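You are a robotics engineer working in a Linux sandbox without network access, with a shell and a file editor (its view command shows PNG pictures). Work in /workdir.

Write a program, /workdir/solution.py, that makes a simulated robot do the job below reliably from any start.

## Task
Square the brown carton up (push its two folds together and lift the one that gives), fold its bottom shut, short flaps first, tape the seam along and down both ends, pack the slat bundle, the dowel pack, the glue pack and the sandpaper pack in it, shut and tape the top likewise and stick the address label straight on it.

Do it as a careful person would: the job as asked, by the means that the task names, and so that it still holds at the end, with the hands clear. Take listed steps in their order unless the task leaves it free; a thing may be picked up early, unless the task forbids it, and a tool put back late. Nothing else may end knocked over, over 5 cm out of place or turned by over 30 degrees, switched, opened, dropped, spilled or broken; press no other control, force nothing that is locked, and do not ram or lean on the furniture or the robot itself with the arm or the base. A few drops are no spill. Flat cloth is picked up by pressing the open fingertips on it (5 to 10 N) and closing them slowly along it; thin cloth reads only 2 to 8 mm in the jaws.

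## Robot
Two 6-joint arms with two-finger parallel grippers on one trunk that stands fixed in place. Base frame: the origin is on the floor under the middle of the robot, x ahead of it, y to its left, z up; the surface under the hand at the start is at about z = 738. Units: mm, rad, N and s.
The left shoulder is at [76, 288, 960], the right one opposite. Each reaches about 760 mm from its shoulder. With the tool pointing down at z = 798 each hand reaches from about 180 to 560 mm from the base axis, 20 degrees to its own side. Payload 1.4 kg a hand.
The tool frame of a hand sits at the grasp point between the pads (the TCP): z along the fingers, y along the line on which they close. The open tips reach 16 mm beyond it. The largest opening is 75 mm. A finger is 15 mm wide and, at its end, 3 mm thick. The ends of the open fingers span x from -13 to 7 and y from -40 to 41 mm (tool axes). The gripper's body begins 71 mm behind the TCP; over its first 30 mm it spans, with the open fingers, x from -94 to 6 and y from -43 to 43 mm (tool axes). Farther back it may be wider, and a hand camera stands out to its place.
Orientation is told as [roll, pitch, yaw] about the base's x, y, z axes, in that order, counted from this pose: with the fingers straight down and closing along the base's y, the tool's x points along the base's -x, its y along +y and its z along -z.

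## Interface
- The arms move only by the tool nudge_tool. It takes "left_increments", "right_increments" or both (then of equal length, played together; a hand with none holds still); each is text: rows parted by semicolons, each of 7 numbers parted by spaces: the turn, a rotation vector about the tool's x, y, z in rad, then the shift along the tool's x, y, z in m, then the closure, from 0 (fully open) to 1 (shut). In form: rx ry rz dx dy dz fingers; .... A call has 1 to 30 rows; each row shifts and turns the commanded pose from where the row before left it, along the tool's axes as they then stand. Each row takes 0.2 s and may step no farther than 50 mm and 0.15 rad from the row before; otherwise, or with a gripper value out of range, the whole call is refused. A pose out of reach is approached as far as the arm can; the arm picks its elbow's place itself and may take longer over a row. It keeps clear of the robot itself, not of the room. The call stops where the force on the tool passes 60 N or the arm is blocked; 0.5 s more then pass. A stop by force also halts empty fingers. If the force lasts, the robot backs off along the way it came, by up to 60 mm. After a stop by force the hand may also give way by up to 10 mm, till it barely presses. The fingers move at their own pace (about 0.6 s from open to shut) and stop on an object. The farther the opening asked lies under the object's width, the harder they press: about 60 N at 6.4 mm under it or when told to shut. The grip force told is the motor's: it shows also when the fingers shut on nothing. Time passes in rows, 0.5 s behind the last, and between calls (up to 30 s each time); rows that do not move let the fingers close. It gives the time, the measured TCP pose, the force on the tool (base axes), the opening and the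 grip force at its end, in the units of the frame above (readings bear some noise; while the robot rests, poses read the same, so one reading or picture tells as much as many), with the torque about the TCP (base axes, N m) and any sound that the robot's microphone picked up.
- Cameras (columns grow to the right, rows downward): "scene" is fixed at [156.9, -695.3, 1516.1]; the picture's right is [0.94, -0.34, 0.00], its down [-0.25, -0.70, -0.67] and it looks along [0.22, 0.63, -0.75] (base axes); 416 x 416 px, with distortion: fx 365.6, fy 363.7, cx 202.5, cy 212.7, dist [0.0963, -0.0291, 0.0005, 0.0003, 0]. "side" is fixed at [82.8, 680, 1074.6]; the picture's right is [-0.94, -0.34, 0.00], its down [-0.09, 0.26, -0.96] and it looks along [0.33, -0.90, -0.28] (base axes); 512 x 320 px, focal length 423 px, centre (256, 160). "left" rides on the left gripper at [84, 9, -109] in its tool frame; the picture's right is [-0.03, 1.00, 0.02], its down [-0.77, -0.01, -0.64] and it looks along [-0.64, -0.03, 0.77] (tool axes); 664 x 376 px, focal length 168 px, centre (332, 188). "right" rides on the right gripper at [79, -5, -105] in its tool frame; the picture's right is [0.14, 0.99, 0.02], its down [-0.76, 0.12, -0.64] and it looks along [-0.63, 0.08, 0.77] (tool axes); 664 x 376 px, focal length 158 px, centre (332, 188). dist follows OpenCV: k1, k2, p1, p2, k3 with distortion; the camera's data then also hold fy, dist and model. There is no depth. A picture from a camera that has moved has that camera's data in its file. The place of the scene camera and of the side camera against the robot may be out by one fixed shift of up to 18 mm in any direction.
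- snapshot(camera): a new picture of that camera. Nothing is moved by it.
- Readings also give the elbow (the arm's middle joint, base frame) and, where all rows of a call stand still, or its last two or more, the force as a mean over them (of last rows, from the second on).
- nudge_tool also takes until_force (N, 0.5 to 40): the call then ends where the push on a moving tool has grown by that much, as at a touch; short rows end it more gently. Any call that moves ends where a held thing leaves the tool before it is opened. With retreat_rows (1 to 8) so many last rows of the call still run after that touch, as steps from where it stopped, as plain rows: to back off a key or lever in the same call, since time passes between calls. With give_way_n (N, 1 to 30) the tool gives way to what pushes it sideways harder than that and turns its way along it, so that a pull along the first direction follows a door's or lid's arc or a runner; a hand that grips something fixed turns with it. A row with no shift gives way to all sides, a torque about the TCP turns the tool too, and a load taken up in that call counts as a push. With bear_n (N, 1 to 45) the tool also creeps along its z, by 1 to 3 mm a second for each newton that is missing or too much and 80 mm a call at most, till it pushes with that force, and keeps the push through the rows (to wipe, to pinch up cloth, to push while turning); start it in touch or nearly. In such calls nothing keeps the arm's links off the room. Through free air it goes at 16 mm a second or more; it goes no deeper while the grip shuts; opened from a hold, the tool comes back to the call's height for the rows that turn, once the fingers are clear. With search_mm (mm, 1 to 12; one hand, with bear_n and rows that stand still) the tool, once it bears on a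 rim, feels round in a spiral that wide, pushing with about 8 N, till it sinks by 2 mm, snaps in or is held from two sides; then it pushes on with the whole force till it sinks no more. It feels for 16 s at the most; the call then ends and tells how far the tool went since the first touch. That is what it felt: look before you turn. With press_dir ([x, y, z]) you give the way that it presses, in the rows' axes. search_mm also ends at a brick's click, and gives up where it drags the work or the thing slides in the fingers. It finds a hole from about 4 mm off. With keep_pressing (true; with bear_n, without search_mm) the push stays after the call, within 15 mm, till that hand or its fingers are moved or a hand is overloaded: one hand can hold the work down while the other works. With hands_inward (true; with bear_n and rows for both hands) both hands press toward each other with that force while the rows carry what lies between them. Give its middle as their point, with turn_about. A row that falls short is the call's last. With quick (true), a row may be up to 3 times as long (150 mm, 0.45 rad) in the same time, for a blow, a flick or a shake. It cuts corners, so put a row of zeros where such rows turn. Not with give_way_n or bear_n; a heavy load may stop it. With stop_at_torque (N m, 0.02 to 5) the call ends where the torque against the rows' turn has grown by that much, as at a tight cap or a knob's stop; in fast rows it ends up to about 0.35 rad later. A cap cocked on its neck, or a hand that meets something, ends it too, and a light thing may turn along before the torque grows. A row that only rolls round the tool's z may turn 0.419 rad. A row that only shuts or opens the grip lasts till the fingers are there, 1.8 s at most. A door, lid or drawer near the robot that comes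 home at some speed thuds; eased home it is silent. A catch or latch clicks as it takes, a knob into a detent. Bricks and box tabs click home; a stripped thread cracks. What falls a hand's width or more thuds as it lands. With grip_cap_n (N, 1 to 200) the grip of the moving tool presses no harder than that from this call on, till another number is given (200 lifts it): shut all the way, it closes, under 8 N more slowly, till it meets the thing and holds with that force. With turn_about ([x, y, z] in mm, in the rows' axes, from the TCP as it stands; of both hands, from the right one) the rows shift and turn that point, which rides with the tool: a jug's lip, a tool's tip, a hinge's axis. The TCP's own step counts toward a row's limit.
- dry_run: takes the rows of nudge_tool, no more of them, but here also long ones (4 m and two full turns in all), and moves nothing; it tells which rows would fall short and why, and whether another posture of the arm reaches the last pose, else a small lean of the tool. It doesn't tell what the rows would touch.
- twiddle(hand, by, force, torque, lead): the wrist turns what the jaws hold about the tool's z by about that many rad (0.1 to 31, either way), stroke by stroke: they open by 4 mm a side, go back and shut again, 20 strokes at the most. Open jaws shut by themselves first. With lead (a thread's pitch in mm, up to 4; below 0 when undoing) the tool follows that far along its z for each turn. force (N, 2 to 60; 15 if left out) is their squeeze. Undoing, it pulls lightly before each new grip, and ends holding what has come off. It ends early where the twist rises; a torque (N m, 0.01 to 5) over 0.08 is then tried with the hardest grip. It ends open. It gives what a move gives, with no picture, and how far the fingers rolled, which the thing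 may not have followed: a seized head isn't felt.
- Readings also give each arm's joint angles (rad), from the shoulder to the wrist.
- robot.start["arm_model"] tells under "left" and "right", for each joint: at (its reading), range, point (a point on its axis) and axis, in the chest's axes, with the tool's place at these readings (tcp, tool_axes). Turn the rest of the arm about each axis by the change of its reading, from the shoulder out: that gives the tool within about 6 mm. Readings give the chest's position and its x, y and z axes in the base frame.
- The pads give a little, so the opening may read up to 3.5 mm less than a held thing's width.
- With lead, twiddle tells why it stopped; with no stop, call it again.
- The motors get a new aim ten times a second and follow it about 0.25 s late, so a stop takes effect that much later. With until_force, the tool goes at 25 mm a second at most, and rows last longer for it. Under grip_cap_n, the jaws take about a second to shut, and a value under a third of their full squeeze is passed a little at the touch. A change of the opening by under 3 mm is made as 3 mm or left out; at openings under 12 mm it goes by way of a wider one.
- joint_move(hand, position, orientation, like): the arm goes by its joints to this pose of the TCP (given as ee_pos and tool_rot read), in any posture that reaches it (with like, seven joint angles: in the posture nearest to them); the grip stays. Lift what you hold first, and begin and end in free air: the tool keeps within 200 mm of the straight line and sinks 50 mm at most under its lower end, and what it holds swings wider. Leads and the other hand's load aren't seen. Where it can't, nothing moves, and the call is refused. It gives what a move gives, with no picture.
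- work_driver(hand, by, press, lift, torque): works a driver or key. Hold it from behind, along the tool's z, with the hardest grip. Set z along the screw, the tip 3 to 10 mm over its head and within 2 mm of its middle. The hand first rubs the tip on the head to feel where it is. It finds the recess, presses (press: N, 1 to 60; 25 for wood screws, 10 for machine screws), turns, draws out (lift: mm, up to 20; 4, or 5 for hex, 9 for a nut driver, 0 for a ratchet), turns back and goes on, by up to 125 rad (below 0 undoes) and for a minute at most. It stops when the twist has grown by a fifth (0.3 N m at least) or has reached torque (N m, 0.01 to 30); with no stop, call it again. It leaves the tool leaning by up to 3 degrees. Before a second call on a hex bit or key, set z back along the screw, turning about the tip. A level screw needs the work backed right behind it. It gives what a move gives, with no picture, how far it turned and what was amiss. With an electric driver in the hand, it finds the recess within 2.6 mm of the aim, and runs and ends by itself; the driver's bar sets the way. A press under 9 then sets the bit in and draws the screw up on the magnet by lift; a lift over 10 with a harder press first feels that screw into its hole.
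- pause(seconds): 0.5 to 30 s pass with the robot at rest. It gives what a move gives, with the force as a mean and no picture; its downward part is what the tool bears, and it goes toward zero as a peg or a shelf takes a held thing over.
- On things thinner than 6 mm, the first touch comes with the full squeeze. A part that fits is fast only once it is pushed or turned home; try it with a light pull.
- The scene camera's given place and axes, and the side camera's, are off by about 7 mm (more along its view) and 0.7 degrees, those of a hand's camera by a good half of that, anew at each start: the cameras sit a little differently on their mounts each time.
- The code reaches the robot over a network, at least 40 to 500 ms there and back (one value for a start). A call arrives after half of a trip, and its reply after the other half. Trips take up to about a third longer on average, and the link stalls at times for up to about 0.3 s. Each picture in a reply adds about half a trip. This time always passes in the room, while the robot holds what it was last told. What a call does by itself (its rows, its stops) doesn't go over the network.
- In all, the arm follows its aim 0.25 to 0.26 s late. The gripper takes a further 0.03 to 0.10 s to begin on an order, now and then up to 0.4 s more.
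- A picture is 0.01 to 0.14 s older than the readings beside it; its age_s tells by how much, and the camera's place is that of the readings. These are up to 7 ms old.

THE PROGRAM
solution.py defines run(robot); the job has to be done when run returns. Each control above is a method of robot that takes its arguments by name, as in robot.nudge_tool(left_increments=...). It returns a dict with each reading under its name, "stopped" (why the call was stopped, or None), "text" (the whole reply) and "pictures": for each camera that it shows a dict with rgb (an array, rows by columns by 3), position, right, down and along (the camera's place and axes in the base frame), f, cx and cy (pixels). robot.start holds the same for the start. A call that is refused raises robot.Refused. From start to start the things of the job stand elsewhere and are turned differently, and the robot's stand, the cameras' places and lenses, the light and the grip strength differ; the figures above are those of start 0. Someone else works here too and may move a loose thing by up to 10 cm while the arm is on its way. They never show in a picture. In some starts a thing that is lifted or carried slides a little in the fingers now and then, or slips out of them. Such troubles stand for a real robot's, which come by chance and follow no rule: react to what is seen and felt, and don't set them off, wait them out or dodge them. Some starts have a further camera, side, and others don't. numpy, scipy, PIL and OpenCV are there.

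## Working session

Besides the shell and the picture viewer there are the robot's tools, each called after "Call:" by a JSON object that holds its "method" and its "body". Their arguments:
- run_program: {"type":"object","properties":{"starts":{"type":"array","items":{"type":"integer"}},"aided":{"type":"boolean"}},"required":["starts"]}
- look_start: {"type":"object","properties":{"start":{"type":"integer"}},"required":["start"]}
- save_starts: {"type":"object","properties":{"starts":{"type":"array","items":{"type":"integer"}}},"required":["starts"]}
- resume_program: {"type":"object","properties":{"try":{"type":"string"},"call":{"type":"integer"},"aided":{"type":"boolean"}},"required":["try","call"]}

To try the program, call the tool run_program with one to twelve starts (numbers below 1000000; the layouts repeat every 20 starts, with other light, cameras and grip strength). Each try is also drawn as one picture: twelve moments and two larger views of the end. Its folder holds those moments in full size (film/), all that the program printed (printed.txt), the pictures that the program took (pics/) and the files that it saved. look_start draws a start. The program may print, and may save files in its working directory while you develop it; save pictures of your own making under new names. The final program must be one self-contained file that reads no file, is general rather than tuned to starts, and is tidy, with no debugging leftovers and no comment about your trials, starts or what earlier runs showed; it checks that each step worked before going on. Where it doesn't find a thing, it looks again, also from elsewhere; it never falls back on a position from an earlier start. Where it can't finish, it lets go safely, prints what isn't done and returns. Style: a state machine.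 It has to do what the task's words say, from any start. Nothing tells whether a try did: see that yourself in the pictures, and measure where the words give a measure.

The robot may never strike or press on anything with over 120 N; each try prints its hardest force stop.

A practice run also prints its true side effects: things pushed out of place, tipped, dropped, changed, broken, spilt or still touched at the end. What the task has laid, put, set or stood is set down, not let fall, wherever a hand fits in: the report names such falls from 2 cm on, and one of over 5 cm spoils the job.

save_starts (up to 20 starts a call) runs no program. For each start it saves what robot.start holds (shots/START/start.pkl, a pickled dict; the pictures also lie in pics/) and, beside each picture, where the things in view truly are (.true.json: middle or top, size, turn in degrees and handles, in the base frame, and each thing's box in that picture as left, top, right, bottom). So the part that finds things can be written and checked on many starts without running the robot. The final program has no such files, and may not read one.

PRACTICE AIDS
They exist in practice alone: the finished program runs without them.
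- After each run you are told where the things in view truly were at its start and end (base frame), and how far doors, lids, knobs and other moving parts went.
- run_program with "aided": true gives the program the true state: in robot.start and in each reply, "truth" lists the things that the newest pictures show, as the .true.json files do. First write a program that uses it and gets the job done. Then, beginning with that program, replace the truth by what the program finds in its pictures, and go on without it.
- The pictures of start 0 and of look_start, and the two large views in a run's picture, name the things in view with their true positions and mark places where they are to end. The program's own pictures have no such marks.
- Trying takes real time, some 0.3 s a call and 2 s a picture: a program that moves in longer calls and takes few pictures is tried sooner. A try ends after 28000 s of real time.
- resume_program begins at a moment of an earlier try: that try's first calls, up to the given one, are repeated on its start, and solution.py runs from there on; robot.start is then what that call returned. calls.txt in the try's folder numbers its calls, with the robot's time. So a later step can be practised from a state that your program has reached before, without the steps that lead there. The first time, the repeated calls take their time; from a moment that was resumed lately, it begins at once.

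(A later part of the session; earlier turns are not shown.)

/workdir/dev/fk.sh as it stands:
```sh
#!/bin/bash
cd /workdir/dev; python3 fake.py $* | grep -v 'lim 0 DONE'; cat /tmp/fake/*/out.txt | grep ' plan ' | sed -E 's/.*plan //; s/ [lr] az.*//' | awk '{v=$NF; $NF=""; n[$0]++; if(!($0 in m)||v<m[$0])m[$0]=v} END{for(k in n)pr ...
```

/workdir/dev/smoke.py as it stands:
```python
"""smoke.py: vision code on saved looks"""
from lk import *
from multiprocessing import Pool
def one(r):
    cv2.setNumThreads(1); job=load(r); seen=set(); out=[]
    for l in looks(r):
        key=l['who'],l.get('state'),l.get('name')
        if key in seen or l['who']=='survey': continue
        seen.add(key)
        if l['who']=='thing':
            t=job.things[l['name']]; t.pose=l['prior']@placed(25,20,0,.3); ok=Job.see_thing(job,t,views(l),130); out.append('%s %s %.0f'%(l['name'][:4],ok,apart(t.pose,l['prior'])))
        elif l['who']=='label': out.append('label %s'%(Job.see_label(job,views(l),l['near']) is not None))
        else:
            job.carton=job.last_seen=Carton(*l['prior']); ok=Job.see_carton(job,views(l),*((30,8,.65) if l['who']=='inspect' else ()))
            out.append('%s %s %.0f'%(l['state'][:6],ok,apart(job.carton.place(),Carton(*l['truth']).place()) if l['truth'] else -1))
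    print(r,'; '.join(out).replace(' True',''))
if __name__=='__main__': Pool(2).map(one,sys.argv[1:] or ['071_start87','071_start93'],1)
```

```bash
cd /workdir/dev; cat job.py
```

```text
# ---------------------------------------------------------------- the job
SHORT, LONG = (0, 2), (1, 3)
END = {"right": 0, "left": 2}           # the carton's side that each hand works on
BROAD = {"right": 3, "left": 1}
FLAP_GRIPS = [pinches(reach - 20, FLAP - 14) for reach in REACH_OF_WALL[::-1]] * 2
BACKING = [(0, -14, gap, 0) for gap in (22, 0, 0, 0, 0, 30)]
TAPING_GRIP = frame((-45, -17.5, -4), turn(EY, rad(-10)) @ turn(EZ, math.pi) @ DOWN)
GRIPS_ON_HANDLE = [(x, -17.5, -3, pitch) for x, pitch in ((-115, -48), (-100, -32), (-85, -15), (-68, 0), (-66, 15), (-66, 30), (-66, 42))]
GRIPS_ON_ROLL = [(35, 9, 30, pitch) for pitch in range(-60, 61, 20)]
ROLLER = placed(140.5, -49.5, 0, rad(45))
# The roller's way, from the middle of the carton's top: along the seam, up, the gun's tilt, and its push along and up.
UP_THE_WALL = [(165, -65, 45, 0, 0), (140, -65, 45, 0, 0), (137, -65, 45, -5, 0), (137, -32, 45, -5, 0), (137, -4, 45, -5, 0),
               (143, 8, 45, 0, 0), (140, 36, 45, 0, 0)]
ALONG_THE_TOP = [(106, 36, 40, 0, 0), (106, 11, 40, 0, 0), (106, 13, 40, 0, -4), (68, 13, 40, 0, -4), (25, 13, 40, 0, -4),
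                 (-18, 13, 40, 0, -4), (-12, 50, 40, 0, 0)]
# The pads' way as the carton is turned over: out from its end, ahead of its middle and above the table.
TIPPING = [(30, -66, 149), (0, -66, 149), (0, -52, 237), (0, -48, 205), (0, -4, 173), (0, 0, 153), (30, 0, 153)]
LABEL_GRIPS = np.array([placed(-47, -aside * math.sin(slant), 0, slant) @ about(1, rad(dip)) @ frame((0, 0, 0), aim(EX, flip * EY)) @ placed(3, 0, -9)
                        for slant in np.radians(range(-90, 91, 15)) for aside in (10, 26) for dip in (18, 25, 32) for flip in (1, -1)])
LABEL_SPOTS = np.array([placed(0, aside, 0, yaw) for aside in (42, -42) for yaw in (0, math.pi)])
HANGING_LABEL = vec(*[(x, y, z) for x, z in ((-5, -35), (10, -80)) for y in (-28, 0, 28)])
LAYING = placed(vec(66, 62, 45, 25, 10, 0), 0, vec(130, 100, 80, 58, 36, 12))
DABS = [(25, 0), (-10, 0), (-42, -22), (-42, 22), (0, 24), (42, 22), (42, -22), (0, -24)]
MOST_SETBACKS, MOST_VISITS = 6, {"stand_up": 50, "recover": 50}


def stroke(angle, deepest, distance, force):
    """Steps that push a flap over and let it back: its angle, the fingertips' distance from its hinge and its face, and their push."""
    first, last = math.degrees(angle), 0.53 * deepest
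    return [(first, 58, 22, 0), (first, 58, 0, 0), (first + 12, 60, 0, 0.6 * force), (deepest, distance, 0, force),
            (last, 54, 0, 0), (last, 54, 30, 0)]


def lower_pad(turns):
    return TIP - np.sign(turns[..., 2, 1, None]) * EY * WIDEST / 2


def top_of(carton):
    return carton.pose() @ placed(0, 0, TOP)


def gun_poses(carton, rows, grip=TAPING_GRIP):
    along, up, tilt = np.transpose(rows)[:3]
    return top_of(carton)[..., None, :, :] @ placed(along, 0, up) @ about(0, SQUARE) @ about(2, -np.radians(tilt)) @ inverse(ROLLER) @ grip


def gun_options(carton):
    poses = gun_poses(carton, UP_THE_WALL[::3] + ALONG_THE_TOP[2::3])
    return Options(poses.reshape(-1, *poses.shape[-3:]), 22, np.column_stack([apply(inverse(TAPING_GRIP), GUN_BALLS[:, :3]), GUN_BALLS[:, 3] - 6]))


def taping_options(carton):
    """The right hand's way with the gun, and how the open left one may hold both flaps down meanwhile."""
    holds = np.array([placed(along, 0, 4, rad(heading)) @ about(1, rad(-tilt)) @ about(2, math.pi * flip) @ frame(-DOWN @ TIP, DOWN)
                      for along in (-72, -84, -96) for heading in (0, -15, 15, 30) for tilt in (0, 12, 24, 36) for flip in (0, 1)])
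    return {"right": gun_options(carton),
            "left": Options(np.repeat((top_of(carton) @ holds)[:, None], 5, 1), WIDEST, liking=20 * np.abs(holds[:, 1, 1]) + holds[:, 0, 3] / 4)}


def gun_grips(side, rolls):
    """Grips from above for a gun that rests on this side, and how much each is liked. On its edge it can be taken by its roll too."""
    x, y, up, pitch, roll, flip = np.transpose([(*row, roll, flip) for row in GRIPS_ON_HANDLE + GRIPS_ON_ROLL * (side % 2)
                                                for roll in rolls for flip in (0, math.pi)])
    grips = placed(x, y, 0) @ about(0, np.radians(roll - 90 * side)) @ about(1, -np.radians(pitch)) @ placed(0, 0, up, flip) @ frame((0, 0, 0), DOWN)
    return grips, -np.abs(x + 40) / 4 - np.abs(pitch) / 10 - 0.7 * np.abs(roll)


def gun_core(gun):
    """The part of the gun's roll that a hand has to keep off, even while the fingers are about the roll."""
    return [(gun.pose @ placed(35, 9, 0), vec(40, 40, 14))]


def squaring_poses(place):
    """The hands beside the folds of the flat carton, and the right one pushing it over."""
    lean = lambda tilt: place[..., :3, :3] @ aim((math.sin(rad(tilt)), 0, -math.cos(rad(tilt))), -EY)
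    at = lambda x, z, tilt: frame((place @ (x, 0, z, 1))[..., :3] - lean(tilt) @ TIP, lean(tilt))
    return {"left": np.stack([at(-228, 45, 50), at(-228, 0, 50), at(-207, 0, 50)], -3),
            "right": np.stack([at(228, 45, -50), at(228, 0, -50), at(-25, 165, -50)], -3)}


class Job(Bench):
    """The states of the job. Each one looks at how things stand, does one step if that is needed, and names the next state."""

    def __init__(self, robot):
        super().__init__(robot)
        self.views, self.places = [], {}
        self.strips, self.label_way, self.label_laid = 0, None, False
        self.visits, self.setbacks, self.interrupted = Counter(), Counter(), None

    def end_in_work(self):
        return "top" if self.carton.other_flaps else "bottom"

    # ------------------------------------------------------------ getting ready
    def survey(self):
        arms = self.arms
        unknown = [(np.eye(4), vec(2000, 2000, 825)), (placed(1550, 0, 0), vec(1000, 2000, 1020))]
        for hand in sorted(HANDS, key=lambda h: -SIDE[h] * arms.tip(h)[1]):
            arms.travel(hand, tool_pose(hand, HOME), unknown)
            arms.grip(hand, 0)
        swing = -0.01 * len(self.views) * np.eye(6)[0]
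        for q in SURVEY:
            paths = {h: arms.route(h, tool_pose(h, q + swing), unknown + [(placed(0, -1000 * SIDE[h], 0), vec(2000, 1000, 3000))], True) for h in HANDS}
            arms.move({h: path or arms.aimed[h] for h, path in paths.items()}, step=45)
            self.views += [arms.look(h) for h in HANDS]
        self.take_stock(self.views)
        self.views = []
        return self.choose_places

    def choose_places(self):
        grid = lambda xs, ys, yaws: placed(*np.transpose(list(itertools.product(xs, ys, [self.floor], np.radians(yaws)))))
        packs, gun = [self.things[name] for name in PACKS], self.things["tape gun"]
        fixed = self.around(*packs)
        borne = lambda places, x, y: np.all([self.on_table((places @ (a, b, 0, 1))[:, :3]) for a in (-x, x) for b in (-y, y)], 0)

        def clear(places, x, y):
            rim = np.array([(a, b, 20, 1) for a in np.linspace(-x, x, 9) for b in np.linspace(-y, y, 5)])
            return np.min([gap_to_box((places @ rim.T).swapaxes(1, 2), *box).min(1) for box in fixed[1:]], 0)

        places = grid(range(320, 441, 20), range(-60, 141, 20), range(-100, -79, 5))
        score = np.min([rate(h, Options(poses), [fixed] * 3) for h, poses in squaring_poses(places).items()]
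                       + [clear(places, 205, 136), 100 * borne(places, 240, 45)], 0)
        score -= [apart(T, placed(380, 0, self.floor, -SQUARE)) / 30 + apart(T, self.carton.place()) / 100 for T in places]
        self.places["flat"] = places[score.argmax()]
        places = grid(range(340, 441, 10), range(-80, 101, 10), range(-80, -54, 5))
        shut = Carton(0, 0, self.floor, 0, other_flaps=SQUARE)
        taping = [rate("right", gun_options(shut.moved(places @ placed(along, aside, 0, aside / 150))), [self.around(*packs, gun)] * 5)
                  for along in (-15, 15) for aside in (-15, 15)]
        score = np.minimum(clear(places, 124, 89) / 3, AMPLE) + np.min(taping, 0).clip(max=12) + 100 * borne(places, 110, 75)
        self.places["work"] = places[np.argmax(score - [apart(T, placed(380, -10, self.floor, rad(-65))) / 8 for T in places])]
        self.places["facing"] = placed(*self.places["work"][:3, 3], rad(-88))
        return self.clear_space

    def work_zones(self):
        """Where nothing may lie while the carton is worked on."""
        zones = [(self.places["work"] @ about(2, yaw), vec(180, 125, 0)) for yaw in (0, SQUARE)]
        if self.carton.pitch and not self.carton.other_flaps:
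            zones += [(self.places["flat"] @ placed(0, 15, 0), vec(345, 105, 0))] + [(blend(self.carton.place(), self.places["flat"], s), vec(210 + 15 * s, 140 + 15 * s, 0))
                                                                   for s in (0.3, 0.65, 1)]
        return zones

    def is_handy(self, pack, poses, rating=10):
        """Whether a hand can take the pack from straight above at these poses."""
        grips = pack_grips(pack)[0][:2]
        options = Options(shifted(poses[:, None, None] @ grips[:, None], vec(0, 55)[:, None] * EZ).reshape(-1, 2, 4, 4), self.jaws_for(pack))
        return np.max([rate(h, options, [self.around(pack)] * 2).reshape(-1, 2) for h in HANDS], (0, 2)) > rating

    def shift_pack(self, pack):
        """Takes a pack to a handy place out of the way, or rakes it nearer; tells whether either could be done."""
        in_the_way = not self.is_free(pack, pack.pose, self.work_zones(), -30)
        return self.carry_aside(pack, in_the_way, 20, 540) or self.rake(pack, in_the_way) or self.carry_aside(pack, in_the_way, 6, 570)

    def carry_aside(self, pack, anywhere, margin, reach):
        zones, (grips, liking) = self.work_zones(), pack_grips(pack)
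        goals = placed(*np.transpose(list(itertools.product(range(200, 660, 20), range(-640, 641, 20), [pack.pose[2, 3]],
                                                            np.radians(range(0, 180, 20))))))
        goals = goals[self.is_free(pack, goals, [(T, half + 8) for T, half in zones], margin) & (goals[:, 1, 3] * pack.pose[1, 3] > -20000)
                      & (np.hypot(goals[:, 0, 3] - 60, np.abs(goals[:, 1, 3]) - 300) < reach)]
        if not len(goals):
            return False
        handy, roomy = self.is_handy(pack, goals, 22), self.is_free(pack, goals, [(T, half + 25) for T, half in zones], 32)
        offsets = (np.unique(goals[:, :3, 3], axis=0) - goals[:, None, :3, 3]) @ goals[:, :3, :2]
        share_of_room = (np.abs(offsets) < pack.half[:2] + 45).all(-1).mean(1)
        cost = (np.linalg.norm(goals[:, :2, 3] - pack.pose[:2, 3], axis=1) + np.hypot(goals[:, 0, 3] - 330, np.abs(goals[:, 1, 3]) - 420) / 2
                + 400 * ~handy + 200 * ~roomy + 600 * share_of_room)
        order = np.argsort(cost)
        order = order[handy[order] | anywhere]
        order = np.r_[order[:20], order[20::1 + len(order) // 80]]
        if not len(order):
            return False
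        goals, cost = np.vstack([goals[order], goals[order] @ about(2, math.pi)]), np.tile(cost[order], 2)
        options, scenes = self.carry_options(pack, grips, liking - cost[:, None] / 40, goals, 55), [self.scene(pack)] * 4
        hand = self.handiest(options, scenes)
        if rate(hand, options[hand], scenes).max() < ENOUGH:
            return False
        goal, grip = divmod(self.plan({hand: options[hand]}, scenes, f"move the {pack.name}")[hand], len(grips))
        self.pick(pack, hand, grips[grip], 55)
        self.go({hand: above(hand, goals[goal] @ grips[grip], 55)})
        self.put_down(hand, goals[goal])
        self.visits[pack.name] += 3
        self.check_on(pack, hand)
        return True

    def rake(self, pack, anywhere):
        hand = "left" if pack.pose[1, 3] > 0 else "right"
        inward = (vec(60, 300 * SIDE[hand], 0) - pack.pose[:3, 3]) * (1, 1, 0)
        steps = [turn(EZ, rad(angle)) @ unit(inward) * length for angle in range(-60, 61, 15) for length in range(40, 201, 20)]
        zones = () if anywhere else self.work_zones()
        steps = [s for s in steps if self.is_free(pack, shifted(pack.pose, np.linspace(s / 2, 1.1 * s, 5)), zones, 12).all()]
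        if np.linalg.norm(inward) < 480 or not steps:
            return False
        goal = shifted(pack.pose, min(steps, key=lambda s: abs(np.linalg.norm(inward - s) - 440)))

        def check():
            self.check_on(pack, hand)
            return pack.pose

        axis = np.abs(inward @ pack.pose[:3, :2]).argmax()
        out = -np.sign(inward @ pack.pose[:3, axis]) * np.eye(3)[axis]
        self.shove(pack.pose, goal, {hand: (pack.half * out + (pack.half[2] - 16) * EZ, out)}, 0.45, 0.0, lambda T: self.scene(pack), check)
        pack.pose = goal
        self.visits[pack.name] += 1
        self.examine(pack)
        return True

    def clear_space(self):
        """Takes the packs out of the carton's way, and brings in those that would be hard to reach past it."""
        zones = self.work_zones()
        packs = [self.things[name] for name in PACKS]
        laid_out = abs(self.carton.shear) < rad(75) or apart(self.carton.place(), self.places["flat"]) < 28
        in_the_way = [pack for pack in packs if self.visits[pack.name] < 10 and not self.is_free(pack, pack.pose, zones, -30)]
        far_off = [pack for pack in packs if laid_out and self.visits[pack.name] < 3 and not self.is_handy(pack, pack.pose[None])]
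        if any(self.shift_pack(pack) for pack in in_the_way + far_off):
            return self.clear_space
        return self.square if laid_out else self.lay_out

    def lay_out(self):
        self.slide_carton(self.places["flat"])
        return self.clear_space

    # ------------------------------------------------------------ squaring and standing up
    def square(self):
        if abs(self.carton.shear) < rad(25):
            return self.stand_up
        if self.carton.shear > rad(62):
            self.open_folds()
        self.push_over()
        self.inspect()
        return self.square

    def open_folds(self):
        """Pushes the two folds together, lifts the right one and raises its wall to past upright."""
        arms = self.arms
        poses = squaring_poses(self.carton.place())
        for hand in HANDS:
            arms.grip(hand, 0)
        self.go({h: poses[h][0] for h in HANDS})
        self.glance()
        place = self.carton.place()
        turns = {h: T[0, :3, :3] for h, T in squaring_poses(place).items()}
        beside = lambda h, out, up: self.touching(h, turns[h], apply(place, (-SIDE[h] * out, 0, up)))
        table = self.feel_table(lambda h, up: beside(h, 226, up))
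        wanted = np.clip(table["right"], -2, 3) + (6, 8, 4.5)[int(self.setbacks["square"]) % 3]
        height = wanted + 2
        for _ in range(3):
            arms.move({"left": [beside("left", out, table["left"] - 2) for out in (220, 214, 197)],
                       "right": [beside("right", out, height + up) for out, up in ((224, 14), (214, 0), (197, 0))]}, step=5)
            too_high = arms.tip("right")[2] - self.floor - wanted
< truncated lines 250-639 >
... shown = view.colours(pixels) @ (1, 0, -1), view.shows(pixels).all(0)
            seen, taped = seen | shown, taped | shown & (np.median(redness[:5], 0) - np.median(redness[5:], 0) > 0.18)
            eyes.append(view.pose[:3, 3])
            LOG("   tape", 100 * (np.median(redness[:5], 0) - np.median(redness[5:], 0)), "unseen", (~shown).sum(), apply(inverse(top), eyes[-1]), "BARE" * int((seen & ~taped).any()))
        bare = seen & ~taped
        self.visits["strip", self.strips] += 1
        if bare.any() and self.visits["strip", self.strips] < 4:
            return self.ready_gun
        if bare.any():
            print("Not done: a strip of tape has a gap.")
        self.strips += 1
        return {2: self.tip_over, 4: self.return_gun}.get(self.strips, self.turn_round)

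    def turn_round(self):
        """Turns the shut carton, stroke by stroke, till its other end is on the right."""
        goal = self.places["work"] @ about(2, math.pi)
        if apart(self.carton.place(), goal) < 35:
            self.carton = self.last_seen = self.carton.moved(self.carton.place() @ about(2, math.pi))
            return self.ready_gun
        left = wrap(yaw_of(goal) - self.carton.yaw)
        self.slide_carton(goal @ about(2, left / math.ceil(abs(left) / rad(100) + 1e-6) - left))
        return self.turn_round

    def return_gun(self):
        gun = self.things["tape gun"]
        self.examine(gun)
        if apart(gun.pose, gun.home) < 35:
            return self.take_label
        if side_of(gun.pose):
            self.right_gun()
        else:
            self.shift_gun(shifted(gun.home @ about(2, np.radians((0, -6, 6))), vec((0, 0, 0), (-12, 0, 0))[:, None]).reshape(-1, 4, 4))
        return self.return_gun

    # ------------------------------------------------------------ turning over and packing
    def tip_over(self):
        """Lifts the carton by its ends, off its middle, between the pads of the lower fingers, so that it swings onto its side."""
        arms, place, facing = self.arms, self.carton.place(), self.places["facing"]
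        if self.carton.other_flaps:
            return self.stand_up
        if apart(place, facing) > 35:
            self.slide_carton(facing)
            return self.tip_over
        point = lambda h, out, ahead, up: apply(place, (-SIDE[h] * (124 + out), ahead, up))
        lying = lambda: Carton(0, 0, self.floor, 0, SQUARE, other_flaps=SQUARE).moved(place @ placed(0, -12, 0))
        inward, options = {h: SIDE[h] * place[:3, 0] for h in HANDS}, {}
        for h in HANDS:
            (askew, across, _), upright = (inward[h] @ TURNS).T, TURNS[:, 2, 1]
            fitting = (np.abs(askew) < 0.4) & (np.abs(upright) > 0.68) & (np.sign(upright) * across > 0.62) & (TURNS[:, 2, 2] < 0)
            turns = TURNS[fitting]
            options[h] = Options(tips_at([point(h, *step) for step in TIPPING], turns, lower_pad(turns)), WIDEST, touching=3,
                                 liking=-30 * np.abs(np.abs(askew[fitting]) - 0.12))
        scenes = [self.scene()] * 2 + [self.around()] * 3 + [self.around() + lying().boxes()] * 2
        turns = {h: options[h].poses[way, 0, :3, :3] for h, way in self.plan(options, scenes, "turn the carton over").items()}
        LOG("   pads", *[100 * inward[h] @ turns[h] for h in HANDS])
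        poses = lambda steps, force=0.0: {h: [self.touching(h, turns[h], point(h, *step), force * inward[h], lower_pad(turns[h])) for step in steps]
                                          for h in HANDS}
        span = lambda: -sum(apply(arms.pose(h), lower_pad(turns[h])) @ inward[h] for h in HANDS)
        for hand in HANDS:
            arms.grip(hand, WIDEST)
        self.go({h: path[0] for h, path in poses(TIPPING[:1]).items()})
        self.glance()
        place = self.carton.place()
        arms.move(poses(TIPPING[:2]), step=10)
        arms.move(poses(TIPPING[1:2], 7.5), step=8)
        length, self.carton = span(), lying()
        arms.move(poses(TIPPING[2:3], 7.5), step=4)
        PEEK(self, "scene"); LOG("   span", length, span())
        if span() < length - 10:
            raise Trouble("the carton has slipped out")
        arms.move(poses(TIPPING[3:6], 7.5), step=5)
        arms.move(poses(TIPPING[5:]), step=8)
        self.inspect()
        return self.tip_over

    def slot_for(self, pack):
        """Two rows of two layers, the flat packs below."""
        layer, row = divmod(PACKS.index(pack.name), 2)
        below = 2 * self.things[PACKS[row]].half[2] * layer
        return self.carton.place() @ placed(0, (-32, 31)[row], 9 + below + pack.half[2])

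    def pack(self):
        waiting = [self.things[name] for name in PACKS if self.things[name] not in self.packed]
        if not waiting:
            return self.fold_short
        pack = waiting[0]
        grips, liking = pack_grips(pack)
        play = min(106 - pack.half[0], 22)
        ends = np.array([placed(along, 0, abs(tilt) / 3) @ about(0, rad(tilt)) @ about(2, end)
                         for along in (0, -play, play) for tilt in range(-12, 13, 4) for end in (0, math.pi)])
        liking = liking - 25 * np.abs(ends[:, 1:2, 2])
        rise = 2 * TOP + FLAP + 20 + pack.half[0] / 4 + pack.half[2] - (self.slot_for(pack)[2, 3] - self.floor)
        options, scenes = self.carry_options(pack, grips, liking, self.slot_for(pack) @ ends, rise), [self.scene(pack)] * 4
        hand = self.handiest(options, scenes)
        if rate(hand, options[hand], scenes).max() < ENOUGH and self.shift_pack(pack):
            return self.pack
        end, grip = divmod(self.plan({hand: options[hand]}, scenes, f"pack the {pack.name}")[hand], len(grips))
        self.pick(pack, hand, grips[grip], 55)
        over = lambda: above(hand, self.slot_for(pack) @ ends[end] @ self.held[hand][1], rise)
        self.go({hand: over()})
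        self.glance()
        self.arms.move({hand: over()})
        self.put_down(hand, self.slot_for(pack) @ ends[end], rise)
        self.packed.append(pack)
        if len(waiting) == 1:
            self.inspect()
        return self.pack

    # ------------------------------------------------------------ labelling
    def label_options(self, carton):
        """Every way to pinch the label with every spot for it: before it, at it, beyond and over the spot, at that and drawn out."""
        first = np.tile(self.things["label"].pose @ LABEL[0] @ LABEL_GRIPS, (len(LABEL_SPOTS), 1, 1))
        over, last = ((top_of(carton) @ LABEL_SPOTS[:, None] @ step @ LABEL_GRIPS).reshape(-1, 4, 4) for step in LAYING[[0, -1]])
        back = lambda T: shifted(T, T[:, :3, 2] * (-36, -36, 0))
        return Options(np.stack([back(first), first, over, last, back(last)], 1), 14, liking=np.tile(40 * LABEL_GRIPS[:, 0, 2], len(LABEL_SPOTS)))

    def see_label(self, views, near):
        """The pose of the label where it lies on the carton, or None."""
        label, height = self.things["label"], near[2, 3] - 2 * LABEL[0][2, 3]
        guesses = [near @ placed(x, y, 0, rad(yaw)) for x in (0, -22, 22) for y in (0, -16, 16) for yaw in (0, -12, 12)]
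        pose, _, fit = max((label.fit(views, height, *T[:2, 3], yaw_of(T)) for T in guesses), key=lambda found: found[2])
        LOG("   label", xyy(inverse(near) @ pose), "q%.2f" % fit, TRUE_LABEL(self, near, views))
        return pose @ LABEL[0] if fit > 0.2 else None

    def label_scenes(self, carton):
        label = self.things["label"]
        return [self.around(label) + [Solid(label.pose @ FEEDER[0], FEEDER[1])] + carton.boxes()] * 5

    def take_label(self):
        """Turns the carton so that the label can be laid on it, and takes the label off its feeder by the free end."""
        arms, label = self.arms, self.things["label"]
        self.examine(label)
        turned = [self.carton] + [self.carton.moved(self.places["work"] @ about(2, rad(angle))) for angle in (0, -30, -55, -80)]
        scores = [rate("right", self.label_options(carton), self.label_scenes(carton)).max() - 6 * (carton is not self.carton) for carton in turned]
        LOG("   label", np.array(scores))
        if np.argmax(scores):
            self.slide_carton(turned[np.argmax(scores)].place())
            return self.take_label
        way = self.plan({"right": self.label_options(self.carton)}, self.label_scenes(self.carton), "take the label")["right"]
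        poses = lambda: self.label_options(self.carton).poses[way]
        arms.grip("right", 30)
        self.go({"right": poses()[0]})
        arms.move({"right": poses()[:2]}, step=10)
        arms.grip("right", 0)
        PEEK(self, "right")
        arms.move({"right": shifted(poses()[1], vec(10, 125)[:, None] * EZ)}, step=8)
        self.label_way = way
        arms.carried["right"] = np.c_[apply(inverse(LABEL_GRIPS[way % len(LABEL_GRIPS)]), HANGING_LABEL), np.full(len(HANGING_LABEL), 12)]
        return self.lay_label

    def label_spot(self):
        return top_of(self.carton) @ LABEL_SPOTS[self.label_way // len(LABEL_GRIPS)]

    def lay_label(self):
        """Drags the hanging label flat onto a long flap, and sets it straight while it is still in the fingers."""
        arms, grip = self.arms, LABEL_GRIPS[self.label_way % len(LABEL_GRIPS)]
        self.go({"right": self.label_spot() @ LAYING[0] @ grip})
        PEEK(self, "scene")
        self.inspect()
        spot = self.label_spot()
        arms.move({"right": spot @ LAYING @ grip}, step=6)
        arms.carried["right"] = NO_BALLS
        for _ in range(3):
            laid = self.see_label(self.views_of(spot[:3, 3], ["left"], (200, 300), [arms.look("right")]), spot)
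            if laid is None:
                self.back_off("right")
                return self.take_label
            if abs(yaw_of(inverse(spot) @ laid)) < rad(1.5) and apart(laid, spot) < 9:
                break
            arms.move({"right": [blend(laid, spot, s) @ inverse(laid) @ arms.aimed["right"] for s in (0.5, 1)]}, step=4, rows=2)
        return self.press_label

    def press_label(self):
        """The left fingertips pin the label while the right hand lets go of it, and then press it down all over."""
        arms, spot, now = self.arms, self.label_spot(), self.arms.aimed["right"]
        drawn_out = shifted(now, now[:3, 2] * (-36, -36, 0))
        pressing = tips_at(apply(spot, [(50, 0, 70), (25, 0, 0), (25, 0, 0), (-42, 22, 0), (-42, -22, 0)]), TURNS)
        options = {"right": Options(np.array([[now, now, drawn_out] + [tool_pose("right", ASIDE)] * 2]), 12),
                   "left": Options(pressing, liking=-10 * TURNS[:, 2, 2])}
        turn_left = TURNS[self.plan(options, [self.scene()] * 5, "press the label")["left"]]
        dab = lambda x, y, up, force=0: self.touching("left", turn_left, apply(spot, (x, y, up)), -force * EZ)
        arms.grip("left", 0)
        arms.travel("left", dab(50, 0, 70), self.scene())
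        arms.move({"left": [dab(25, 0, 30), dab(25, 0, 0), dab(25, 0, 0, 6)]}, step=10)
        arms.grip("right", 12)
        arms.move({"right": drawn_out}, step=5)
        PEEK(self, "right")
        dabs = [dab(x, y, up, force) for x, y in DABS for up, force in ((15, 0), (0, 0), (0, 6), (0, 6), (0, 0), (15, 0))][3:] + [dab(0, 0, 70)]
        self.take_view("right", spot[:3, 3], avoid=arm_balls("left", joints_for("left", np.array(dabs[::3]))[0], 0).reshape(1, -1, 4))
        arms.move({"left": dabs}, step=10, rows=2)
        self.label_laid = True
        return self.check_label

    def check_label(self):
        views = self.views_of(top_of(self.carton)[:3, 3], HANDS)
        self.see_carton(views, 30, 8)
        found = [T for T in (self.see_label(views, top_of(self.carton) @ spot) for spot in LABEL_SPOTS[::2]) if T is not None]
        if not any(abs(wrap(yaw_of(T) - self.carton.yaw, math.pi)) < rad(6) for T in found):
            print("Not done: the label isn't seen to lie straight on the carton.")
        return self.withdraw

    # ------------------------------------------------------------ when a step hasn't worked, and at the end
    def let_go(self):
        """Puts down what the hands hold and draws them back."""
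        arms = self.arms
        for hand in HANDS:
            if hand in self.held and not self.holds(hand):
                thing, grip = self.held[hand]
                fallen = arms.pose(hand) @ inverse(grip)
                thing.pose = placed(*fallen[:2, 3], thing.pose[2, 3], yaw_of(fallen))
                self.lost.append(thing)
                self.forget_load(hand)
            if hand not in self.held and arms.opening[hand] < 25 and arms.width(hand) > 1:
                arms.move({hand: arms.pose(hand)}, step=15)
                arms.grip(hand, min(arms.width(hand) + 25, WIDEST))
        for hand in HANDS:
            self.back_off(hand)
        for hand, (thing, grip) in list(self.held.items()):
            self.go({hand: shifted(thing.pose @ grip, 60 * EZ)})
            self.put_down(hand, thing.pose)

    def recover(self):
        """Lets go, looks how things stand now, and takes up the step that was broken off."""
        if not self.carton:
            return self.interrupted
        self.let_go()
        self.inspect()
        while self.lost:
            thing = self.lost[-1]
            if self.interrupted == self.pack and covered(thing.pose[:3, 3], [self.footprint(self.carton)]):
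                self.packed.append(thing)
            else:
                self.examine(thing)
            self.lost.pop()
        return self.ready_gun if self.interrupted == self.tape else self.interrupted

    def give_up(self):
        steps = (("squaring the carton", bool(self.carton) and abs(self.carton.shear) < rad(25)),
                 ("shutting and taping its bottom", self.strips >= 2), ("packing it", len(self.packed) == len(PACKS)),
                 ("shutting and taping its top", self.strips >= 4), ("sticking the label on", self.label_laid))
        print("Not done:", ", ".join(name for name, done in steps if not done) or "the last check")
        if self.carton:
            with contextlib.suppress(Trouble):
                self.let_go()
            with contextlib.suppress(Trouble):
                self.withdraw()

    def withdraw(self):
        self.go({hand: tool_pose(hand, HOME) for hand in HANDS})

    def advance(self, state):
        """Runs a state and gives the next one; None at the end."""
        name = state.__name__
        self.visits[name] += 1
        if self.visits[name] > MOST_VISITS.get(name, 20) or self.setbacks[name] >= MOST_SETBACKS:
            return self.give_up
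        try:
            return state()
        except Trouble as trouble:
            print(f"{name.replace('_', ' ')}: {trouble}")
            TROUBLE(self, name, trouble)
            self.setbacks[name] += 0.3 if isinstance(trouble, Moved) else 1
            if state != self.recover:
                self.interrupted = state
            return self.recover


def run(robot):
    job = Job(robot)
    state = job.survey
    while state:
        state = job.advance(state)
```

```bash
cd /workdir/dev; sed -n 228,440p job.py
```

```text
        self.push_over()
        self.inspect()
        return self.square

    def open_folds(self):
        """Pushes the two folds together, lifts the right one and raises its wall to past upright."""
        arms = self.arms
        poses = squaring_poses(self.carton.place())
        for hand in HANDS:
            arms.grip(hand, 0)
        self.go({h: poses[h][0] for h in HANDS})
        self.glance()
        place = self.carton.place()
        turns = {h: T[0, :3, :3] for h, T in squaring_poses(place).items()}
        beside = lambda h, out, up: self.touching(h, turns[h], apply(place, (-SIDE[h] * out, 0, up)))
        table = self.feel_table(lambda h, up: beside(h, 226, up))
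        wanted = np.clip(table["right"], -2, 3) + (6, 8, 4.5)[int(self.setbacks["square"]) % 3]
        height = wanted + 2
        for _ in range(3):
            arms.move({"left": [beside("left", out, table["left"] - 2) for out in (220, 214, 197)],
                       "right": [beside("right", out, height + up) for out, up in ((224, 14), (214, 0), (197, 0))]}, step=5)
            too_high = arms.tip("right")[2] - self.floor - wanted
            if -1.8 < too_high < 2.5:
                break
            height -= too_high
        left, right = (arms.tip(h) for h in HANDS)
        span = lambda: np.linalg.norm(arms.tip("right") - arms.tip("left"))
        flat_span, pivot = span(), right - 172 * place[:3, 0] - left

        def let_down(why):
            arms.move({"right": [beside("right", 205, 20), beside("right", 245, 10)]}, step=10)
            raise Trouble(why)

        def raise_to(angle, force):
            hinge = pivot + left + place[:3, 0] * ((arms.tip("left") - left) @ place[:3, 0])
            tip = hinge + 172 * place[:3, :3] @ (math.cos(rad(angle)), 0, math.sin(rad(angle)))
            arms.move({"right": self.touching("right", turns["right"], tip, force * unit(left - tip))}, step=7)
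            if np.linalg.norm(arms.tip("left") - left) > 48 or arms.tip("left")[2] > left[2] + 6:
                let_down("the left fingers have slipped off the fold")
            if force >= 10 and arms.force("right") @ place[:3, 0] < 4:
                let_down("the right fingers have slipped off the fold")

        for angle, force in ((0, 5), (8, 7), (8, 12), (9, 16), (10, 20), (11, 24), (12, 28)):
            raise_to(angle, force)
            if span() < flat_span - 6.5:
                break
        for angle, force in ((22, 10), (35, 6), (50, 4)):
            raise_to(angle, force)
        if span() > flat_span - 20:
            let_down("the fold hasn't given")
        self.carton = self.carton.moved(place @ placed(-87 + 56, 0, 0))._replace(shear=rad(40))
        for angle in (65, 80, 95, 110):
            raise_to(angle, 3)
        arms.wait(2)
        for angle in (95, 80, 65, 55):
            raise_to(angle, 0)
        self.carton = self.carton.moved(place @ placed(-87 + 55, 0, 0))._replace(shear=rad(39))
        arms.move({h: drawn_back(arms.aimed[h], 40) for h in HANDS})
        self.inspect()
        if self.carton.shear > rad(62):
            raise Trouble("the carton hasn't opened")

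    def push_over(self):
        """Takes the lying carton's upper fold between open fingers, and holds it far past square so that it springs back to square."""
        arms = self.arms
        foot_of = lambda carton: carton.place() @ placed(122 - 87 * math.sin(carton.shear), 0, 3)
        tilted = lambda tilt: foot[:3, :3] @ aim((math.sin(rad(tilt)), 0, -math.cos(rad(tilt))), -EY)

        def straddling(angle, force=0.0, out=0.0):
            fold = apply(foot @ about(1, -rad(angle)), (172, 0, -3))
            between_tips = foot[:3, :3] @ (out - 20 - 29 / math.tan(rad(max(angle, 55))), 0, out / 7 - 15)
            return self.touching("right", tilted(-35), fold + between_tips, -force * EZ)

        stopping = lambda out, up: self.touching("left", tilted(48), apply(foot, (-248 - out, 0, up)))
        foot, first = foot_of(self.carton), 90 - math.degrees(self.carton.shear)
        arms.grip("left", 0)
        arms.grip("right", 50)
        self.go({"right": drawn_back(straddling(first, out=22), 60), "left": stopping(20, 45)})
        self.glance()
        foot = foot_of(self.carton)
        arms.move({"left": [stopping(15, 4), stopping(0, -1)]}, step=15)
        arms.move({"right": [drawn_back(straddling(first, out=22), back) for back in (60, 0)]
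                   + [straddling(angle) for angle in np.linspace(first, 116, 10)] + [straddling(116, 7)]}, step=15)
        arms.move({"left": [stopping(40, 15), stopping(130, 55)]}, step=20)
        arms.move({"right": [straddling(angle, 7) for angle in np.linspace(116, 137, 5)]})
        arms.wait(7)
        arms.move({"right": [straddling(angle) for angle in np.linspace(135, 80, 12)] + [drawn_back(straddling(80), 60)]})
        self.carton = self.carton.moved(foot @ placed(-107, 0, 0))._replace(shear=rad(10))

    def stand_up(self):
        """Takes the carton by a long flap and stands it at its place, with the end in work up."""
        goal, lying = self.places["work"], bool(self.carton.pitch)
        if not lying and apart(self.carton.place(), goal) < 30:
            return self.pack if self.end_in_work() == "top" else self.fold_short
        if self.carton.is_shut():
            self.slide_carton(goal)
            return self.stand_up
        tries, jaws = [], 60 if lying else 40
        for share in (1.0, 0.7, 0.4):
            place = blend(self.carton.place() @ placed(0, -50 * self.carton.pitch, 0), goal, share)
            place[0, 3] = max(place[0, 3], 340 * lying)
            for side in LONG[:1] if lying else LONG:
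                stages, flaps = self.carton_way(side, place, 6)
                options = Options(self.pinch_way(flaps, FLAP_GRIPS[side][:, None]), [jaws] * 2 + [4] * 5 + [30] * 2, touching=0)
                scenes = [self.around() + [(T, half + 8) for T, half in stage.boxes([side])] for stage in stages[:1] + stages + stages[-1:]]
                tries += [(rate(h, options, scenes).max(), h, side, place, options, scenes) for h in HANDS]
            score, hand, side, place, options, scenes = max(tries, key=lambda t: t[0])
            if score >= 15:
                break
        if lying and score < 12 and apart(self.carton.place(), self.places["facing"]) > 20:
            self.slide_carton(self.places["facing"])
            return self.stand_up
        options = options._replace(liking=-np.abs(FLAP_GRIPS[side][:, 1, 3]) / (12 if lying else 30))
        grip = FLAP_GRIPS[side][self.plan({hand: options}, scenes, "move the carton")[hand]]
        way = lambda: self.pinch_way(self.carton_way(side, place, 16)[1], grip)
        path = self.pinch(hand, way, jaws)
        self.arms.move({hand: path[2:-1]}, step=14)
        self.carton = self.carton.moved(place)._replace(pitch=0.0)
        self.release(hand)
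        self.inspect()
        return self.stand_up

    def carton_way(self, side, place, count):
        """The carton on its way to stand at a place, and the poses of the flap that it is taken by.

        Its foot can be dragged but not pushed, so it is brought home before the carton tips over it."""
        carton, stages, flaps = self.carton, [], []
        first, last = carton.place() @ carton.foot(), place @ carton._replace(pitch=0.0).foot()
        for s in np.linspace(0, 1, count):
            stage = carton._replace(pitch=carton.pitch * (1 - s))
            stages.append(stage.moved(blend(first, last, min(s / 0.65, 1) if carton.pitch else s) @ inverse(stage.foot())).off_the_trunk())
            bend, lift = (-rad(28) * (1 - s) ** 0.7, 5 * math.sin(math.pi * s)) if carton.pitch else (0, 0)
            flaps.append(shifted(stages[-1].hinge(side, carton.angle(side) + bend), lift * EZ))
        edge = (0, 0, FLAP - 10)
        at_rest = shifted(flaps[0], apply(carton.hinge(side, carton.angle(side)), edge) - apply(flaps[0], edge))
        return stages[:1] + stages, np.array([at_rest] + flaps)

    @staticmethod
    def pinch_way(flaps, grips):
        """The hand's poses while it holds a flap, with its approach before them and its retreat after."""
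        poses = flaps @ grips
        return np.concatenate([drawn_back(poses[..., :1, :, :]), poses, drawn_back(poses[..., -1:, :, :])], -3)

    def pinch(self, hand, way, opening):
        """Takes hold of a flap at the start of a way, which is worked out anew after a last look."""
        self.arms.grip(hand, opening)
        self.go({hand: way()[0]})
        self.glance()
        path = way()
        self.arms.move({hand: path[:2]}, step=12)
        self.arms.grip(hand, 0)
        if not 1.2 < self.arms.width(hand) < 9:
            raise Trouble("the flap isn't between the fingers")
        return path

    def release(self, hand):
        self.arms.grip(hand, 30)
        self.arms.move({hand: drawn_back(self.arms.aimed[hand])})

    # ------------------------------------------------------------ folding
    def fold_short(self):
        """Over-folds the short flaps as far as there is room in the carton, so that they stay down."""
        carton = self.carton
        least = math.degrees(min(carton.flap0, carton.flap2))
        if least > (48 if self.packed else 78) or max(carton.flap1, carton.flap3) > rad(20):
            return self.fold_long
        if least > 48:
            self.overfold(152 - 5 * int(self.setbacks["fold_short"]))
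        else:
            self.fold_one(END, 102)
        self.inspect()
        return self.stand_up

    def fold_long(self):
        if min(self.carton.flap1, self.carton.flap3) > rad(42):
            return self.ready_gun
        self.fold_one(BROAD, 92)
        self.inspect()
        return self.fold_long if apart(self.carton.place(), self.places["work"]) < 45 else self.stand_up

    def fold_one(self, sides, deepest):
        """Breaks the crease of one of two opposite flaps. Once both are broken, pushes the higher one down."""
        stiff = sorted(side for side in sides.values() if self.carton.angle(side) < rad(14) and self.visits[self.end_in_work(), side] < 2)
        if not (stiff and self.crease(stiff)):
            self.push_flap(sides, min(HANDS, key=lambda h: self.carton.angle(sides[h])), deepest)

    def flap_point(self, side, step):
        return apply(self.carton.hinge(side, rad(step[0])), (5 + step[2], 0, step[1]))

    def approach_flaps(self, sides, strokes):
        """Takes the fingertips to the start of a stroke each, on opposite sides. Gives a hand's poses from one step to another."""
        stages = [self.carton] * len(BACKING)
        for h, side in sides.items():
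            stages = [stage.folded([side], max(rad(step[0]), stage.angle(side))) for stage, step in zip(stages, strokes[h])]
        turns = self.plan_touch({h: [self.flap_point(sides[h], step) for step in strokes[h]] for h in HANDS},
                                [self.around() + stage.boxes() for stage in stages], "fold the flaps")

        def poses(h, first, last, count):
            return [self.touching(h, turns[h], self.flap_point(sides[h], step), -step[3] * self.carton.hinge(sides[h], rad(step[0]))[:3, 0])
                    for step in np.linspace(first, last, count + 1)[1:]]

        self.go({h: poses(h, strokes[h][0], strokes[h][0], 1)[0] for h in HANDS})
        self.glance()
        return poses

    def push_flap(self, sides, hand, deepest):
        """Pushes a flap down, square to its face and as hard as it takes, while the other hand backs the carton."""
        arms, backer = self.arms, OTHER[hand]
        strokes = {hand: stroke(self.carton.angle(sides[hand]), deepest, 60, 0), backer: BACKING}
        poses = self.approach_flaps(sides, strokes)
        arms.move({h: poses(h, *strokes[h][:2], 3) for h in HANDS}, step=12)
        hinge, steps = self.carton.hinge(sides[hand]), {h: strokes[h][1] for h in HANDS}
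        angle, force, slid = steps[hand][0], 2.0, np.zeros(3)
```

```bash
cd /workdir/dev; python3 smoke.py 2>&1 | tail -5; (time ./fk.sh) > /tmp/fk_all.txt 2>&1 &
```

```text
071_start93 slat 93; recove 3; sand 4; glue 85; dowe 2; lay_ou 2; lay_ou 2; square 3; square 3; stand_ 6; stand_ False 200
   label (13 -6 y-4) q0.51 None
071_start87 slat 3; sand 4; glue 5; dowe 5; lay_ou 7; lay_ou 5; square 1; square 3; stand_ 2; stand_ 4; fold_s 3; fold_s 3; fold_l 3; fold_l 1; tape 3; tape 6; check_ 4; turn_r 2; turn_r 3; tip_ov 2; tip_ov 2; pack 3; pack 2; labe 3; lay_la 2; label; check_ 2
```

```bash
cd /workdir/dev; cat /tmp/fk_all.txt; pgrep -af fake.py; cat sq.py; python3 sq.py 073 | cut -c1-260
```

```text
import glob,re,sys,numpy as np
for d in sorted(glob.glob('/workdir/runs/0*')):
    if d[14:17]<sys.argv[1] or not glob.glob(d+'/moves.txt'): continue
    O=open(d+'/out.txt').read().split('\n'); st=[(l.split()[1],int(l.split()[3])) for l in O if l.startswith('==')]+[('',9999)]
    M=[(int(l.split()[0]),l) for l in open(d+'/moves.txt')]
    for (n,a),(_,b) in zip(st,st[1:]):
        if n!='square': continue
        R=[]
        for c,l in M:
            v=[np.array(x.split(),float) for x in re.findall(r'\[([^]]*)\]',l)]
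            if a<c<=min(b,a+24) and len(v)==6: R.append(v)
        R=[v for v in R if np.linalg.norm(v[0]-v[3])<425 and v[0][2]<14]
        if len(R)<4 or np.linalg.norm(R[0][0]-R[0][3])<390: continue
        print(d[14:].replace('_start',' '),'z %.0f %.0f'%(R[1][0][2],R[1][3][2]),' '.join('%.0f/%.0f/%.0f'%(np.linalg.norm(v[0]-v[3]),v[3][2],-v[5][1]) for v in R[1:]),'FAIL' if any('TROUBLE %d '%b in l for l in O) else '')
073 103 z 1 7 412/7/5 413/6/4 413/27/5 412/30/8 409/38/9 408/43/14 406/57/18 403/73/9 392/102/5 376/133/2 351/159/3 322/173/2 285/175/2 247/167/3 278/175/0 
073 104 z 1 6 409/6/5 411/26/6 409/30/9 408/35/12 406/42/15 404/53/17 396/83/21 398/78/9 389/106/6 374/134/3 349/159/2 319/174/1 281/175/2 
073 105 z 1 6 413/6/4 413/27/8 412/29/8 410/34/11 411/39/17 408/48/19 403/68/25 403/78/10 394/105/4 377/136/2 354/161/3 324/175/2 288/179/2 249/169/3 286/178/-0 321/177/-0 
073 108 z 1 5 413/5/4 412/25/6 412/25/12 412/29/14 411/36/15 408/47/16 404/62/22 402/72/8 393/100/7 376/133/4 349/159/2 317/174/2 283/176/1 
073 110 z 0 4 411/4/2 411/8/4 412/7/6 412/26/6 411/29/9 411/37/10 409/43/15 406/55/18 400/81/21 401/81/11 392/105/8 374/136/4 350/160/4 320/173/2 284/176/2 247/166/1 
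073 111 z 1 6 410/6/5 410/24/7 409/27/10 407/32/13 407/38/14 405/43/19 400/59/26 400/72/9 390/102/6 374/133/3 349/158/3 318/173/2 283/175/2 243/165/2 
073 112 z -0 6 412/6/3 412/25/8 411/26/9 409/32/11 408/38/16 407/44/20 402/61/21 401/73/9 393/103/6 375/134/2 351/158/4 320/172/2 285/174/2 246/165/2 285/175/-0 
073 113 z 0 6 411/6/2 411/7/4 412/7/4 412/27/7 411/29/9 410/37/11 408/43/12 405/53/17 399/77/22 401/76/7 392/102/4 378/134/2 353/159/2 322/173/3 289/177/2 249/168/4 
073 116 z 0 1 412/1/2 410/6/4 412/5/5 412/22/6 411/24/10 409/29/13 407/36/14 405/47/18 398/73/23 402/73/11 392/100/9 374/133/4 351/158/2 320/172/2 284/175/2 241/163/4 
073 117 z 2 6 411/6/5 411/23/7 409/27/10 408/32/12 406/39/16 404/50/20 399/69/25 398/77/10 389/104/6 373/136/2 347/159/2 317/173/2 279/174/2 242/164/1 
073 118 z 1 7 413/7/3 413/6/4 414/21/6 414/22/9 412/27/12 412/34/15 411/42/18 407/56/22 406/65/12 396/96/8 378/130/5 352/158/3 318/173/2 282/175/1 242/164/3 
073 119 z 0 6 412/6/5 412/26/6 411/27/10 409/33/12 408/38/17 407/45/20 403/67/25 400/77/7 393/100/4 376/135/2 353/158/2 324/173/2 288/177/2 248/168/0 285/177/0 323/177/1 
```

```bash
cd /workdir/dev; cat m.sh; ./m.sh /workdir/runs/073_start103 95 142 | cut -c1-170; grep -n -E "TROUBLE|^== " ../runs/073_start103/out.txt | head -24 | cut -c1-150
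```

```text
#!/bin/bash
# m.sh RUNDIR FROM TO
awk -v a=$2 -v b=$3 '$1>=a && $1<=b' /workdir/runs/$1/moves.txt | sed -e 's/ w0//g' -e 's/-0\b/0/g'
1:== survey call 0 t 0 cpu 1
3:== choose_places call 32 t 57 cpu 52
5:== clear_space call 32 t 57 cpu 52
9:== clear_space call 45 t 122 cpu 57
13:== clear_space call 57 t 149 cpu 58
17:== clear_space call 69 t 176 cpu 58
18:== lay_out call 69 t 176 cpu 58
22:== clear_space call 83 t 211 cpu 61
26:== clear_space call 95 t 238 cpu 61
27:== square call 95 t 238 cpu 61
29:TROUBLE 107 square the right fingers have slipped off the fold 38 open_folds>raise_to>let_down
31:== recover call 108 t 270 cpu 62
33:== square call 114 t 279 cpu 63
35:TROUBLE 124 square the right fingers have slipped off the fold 38 open_folds>raise_to>let_down
37:== recover call 125 t 300 cpu 63
39:== square call 131 t 309 cpu 64
41:TROUBLE 141 square the right fingers have slipped off the fold 38 open_folds>raise_to>let_down
43:== recover call 142 t 330 cpu 64
45:== square call 148 t 339 cpu 65
50:== square call 194 t 441 cpu 68
51:== stand_up call 194 t 441 cpu 68
55:== stand_up call 210 t 483 cpu 75
59:== stand_up call 224 t 514 cpu 79
60:== fold_short call 224 t 514 cpu 79awk: fatal: cannot open file `/workdir/runs//workdir/runs/073_start103/moves.txt' for reading: No such file or directory
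```

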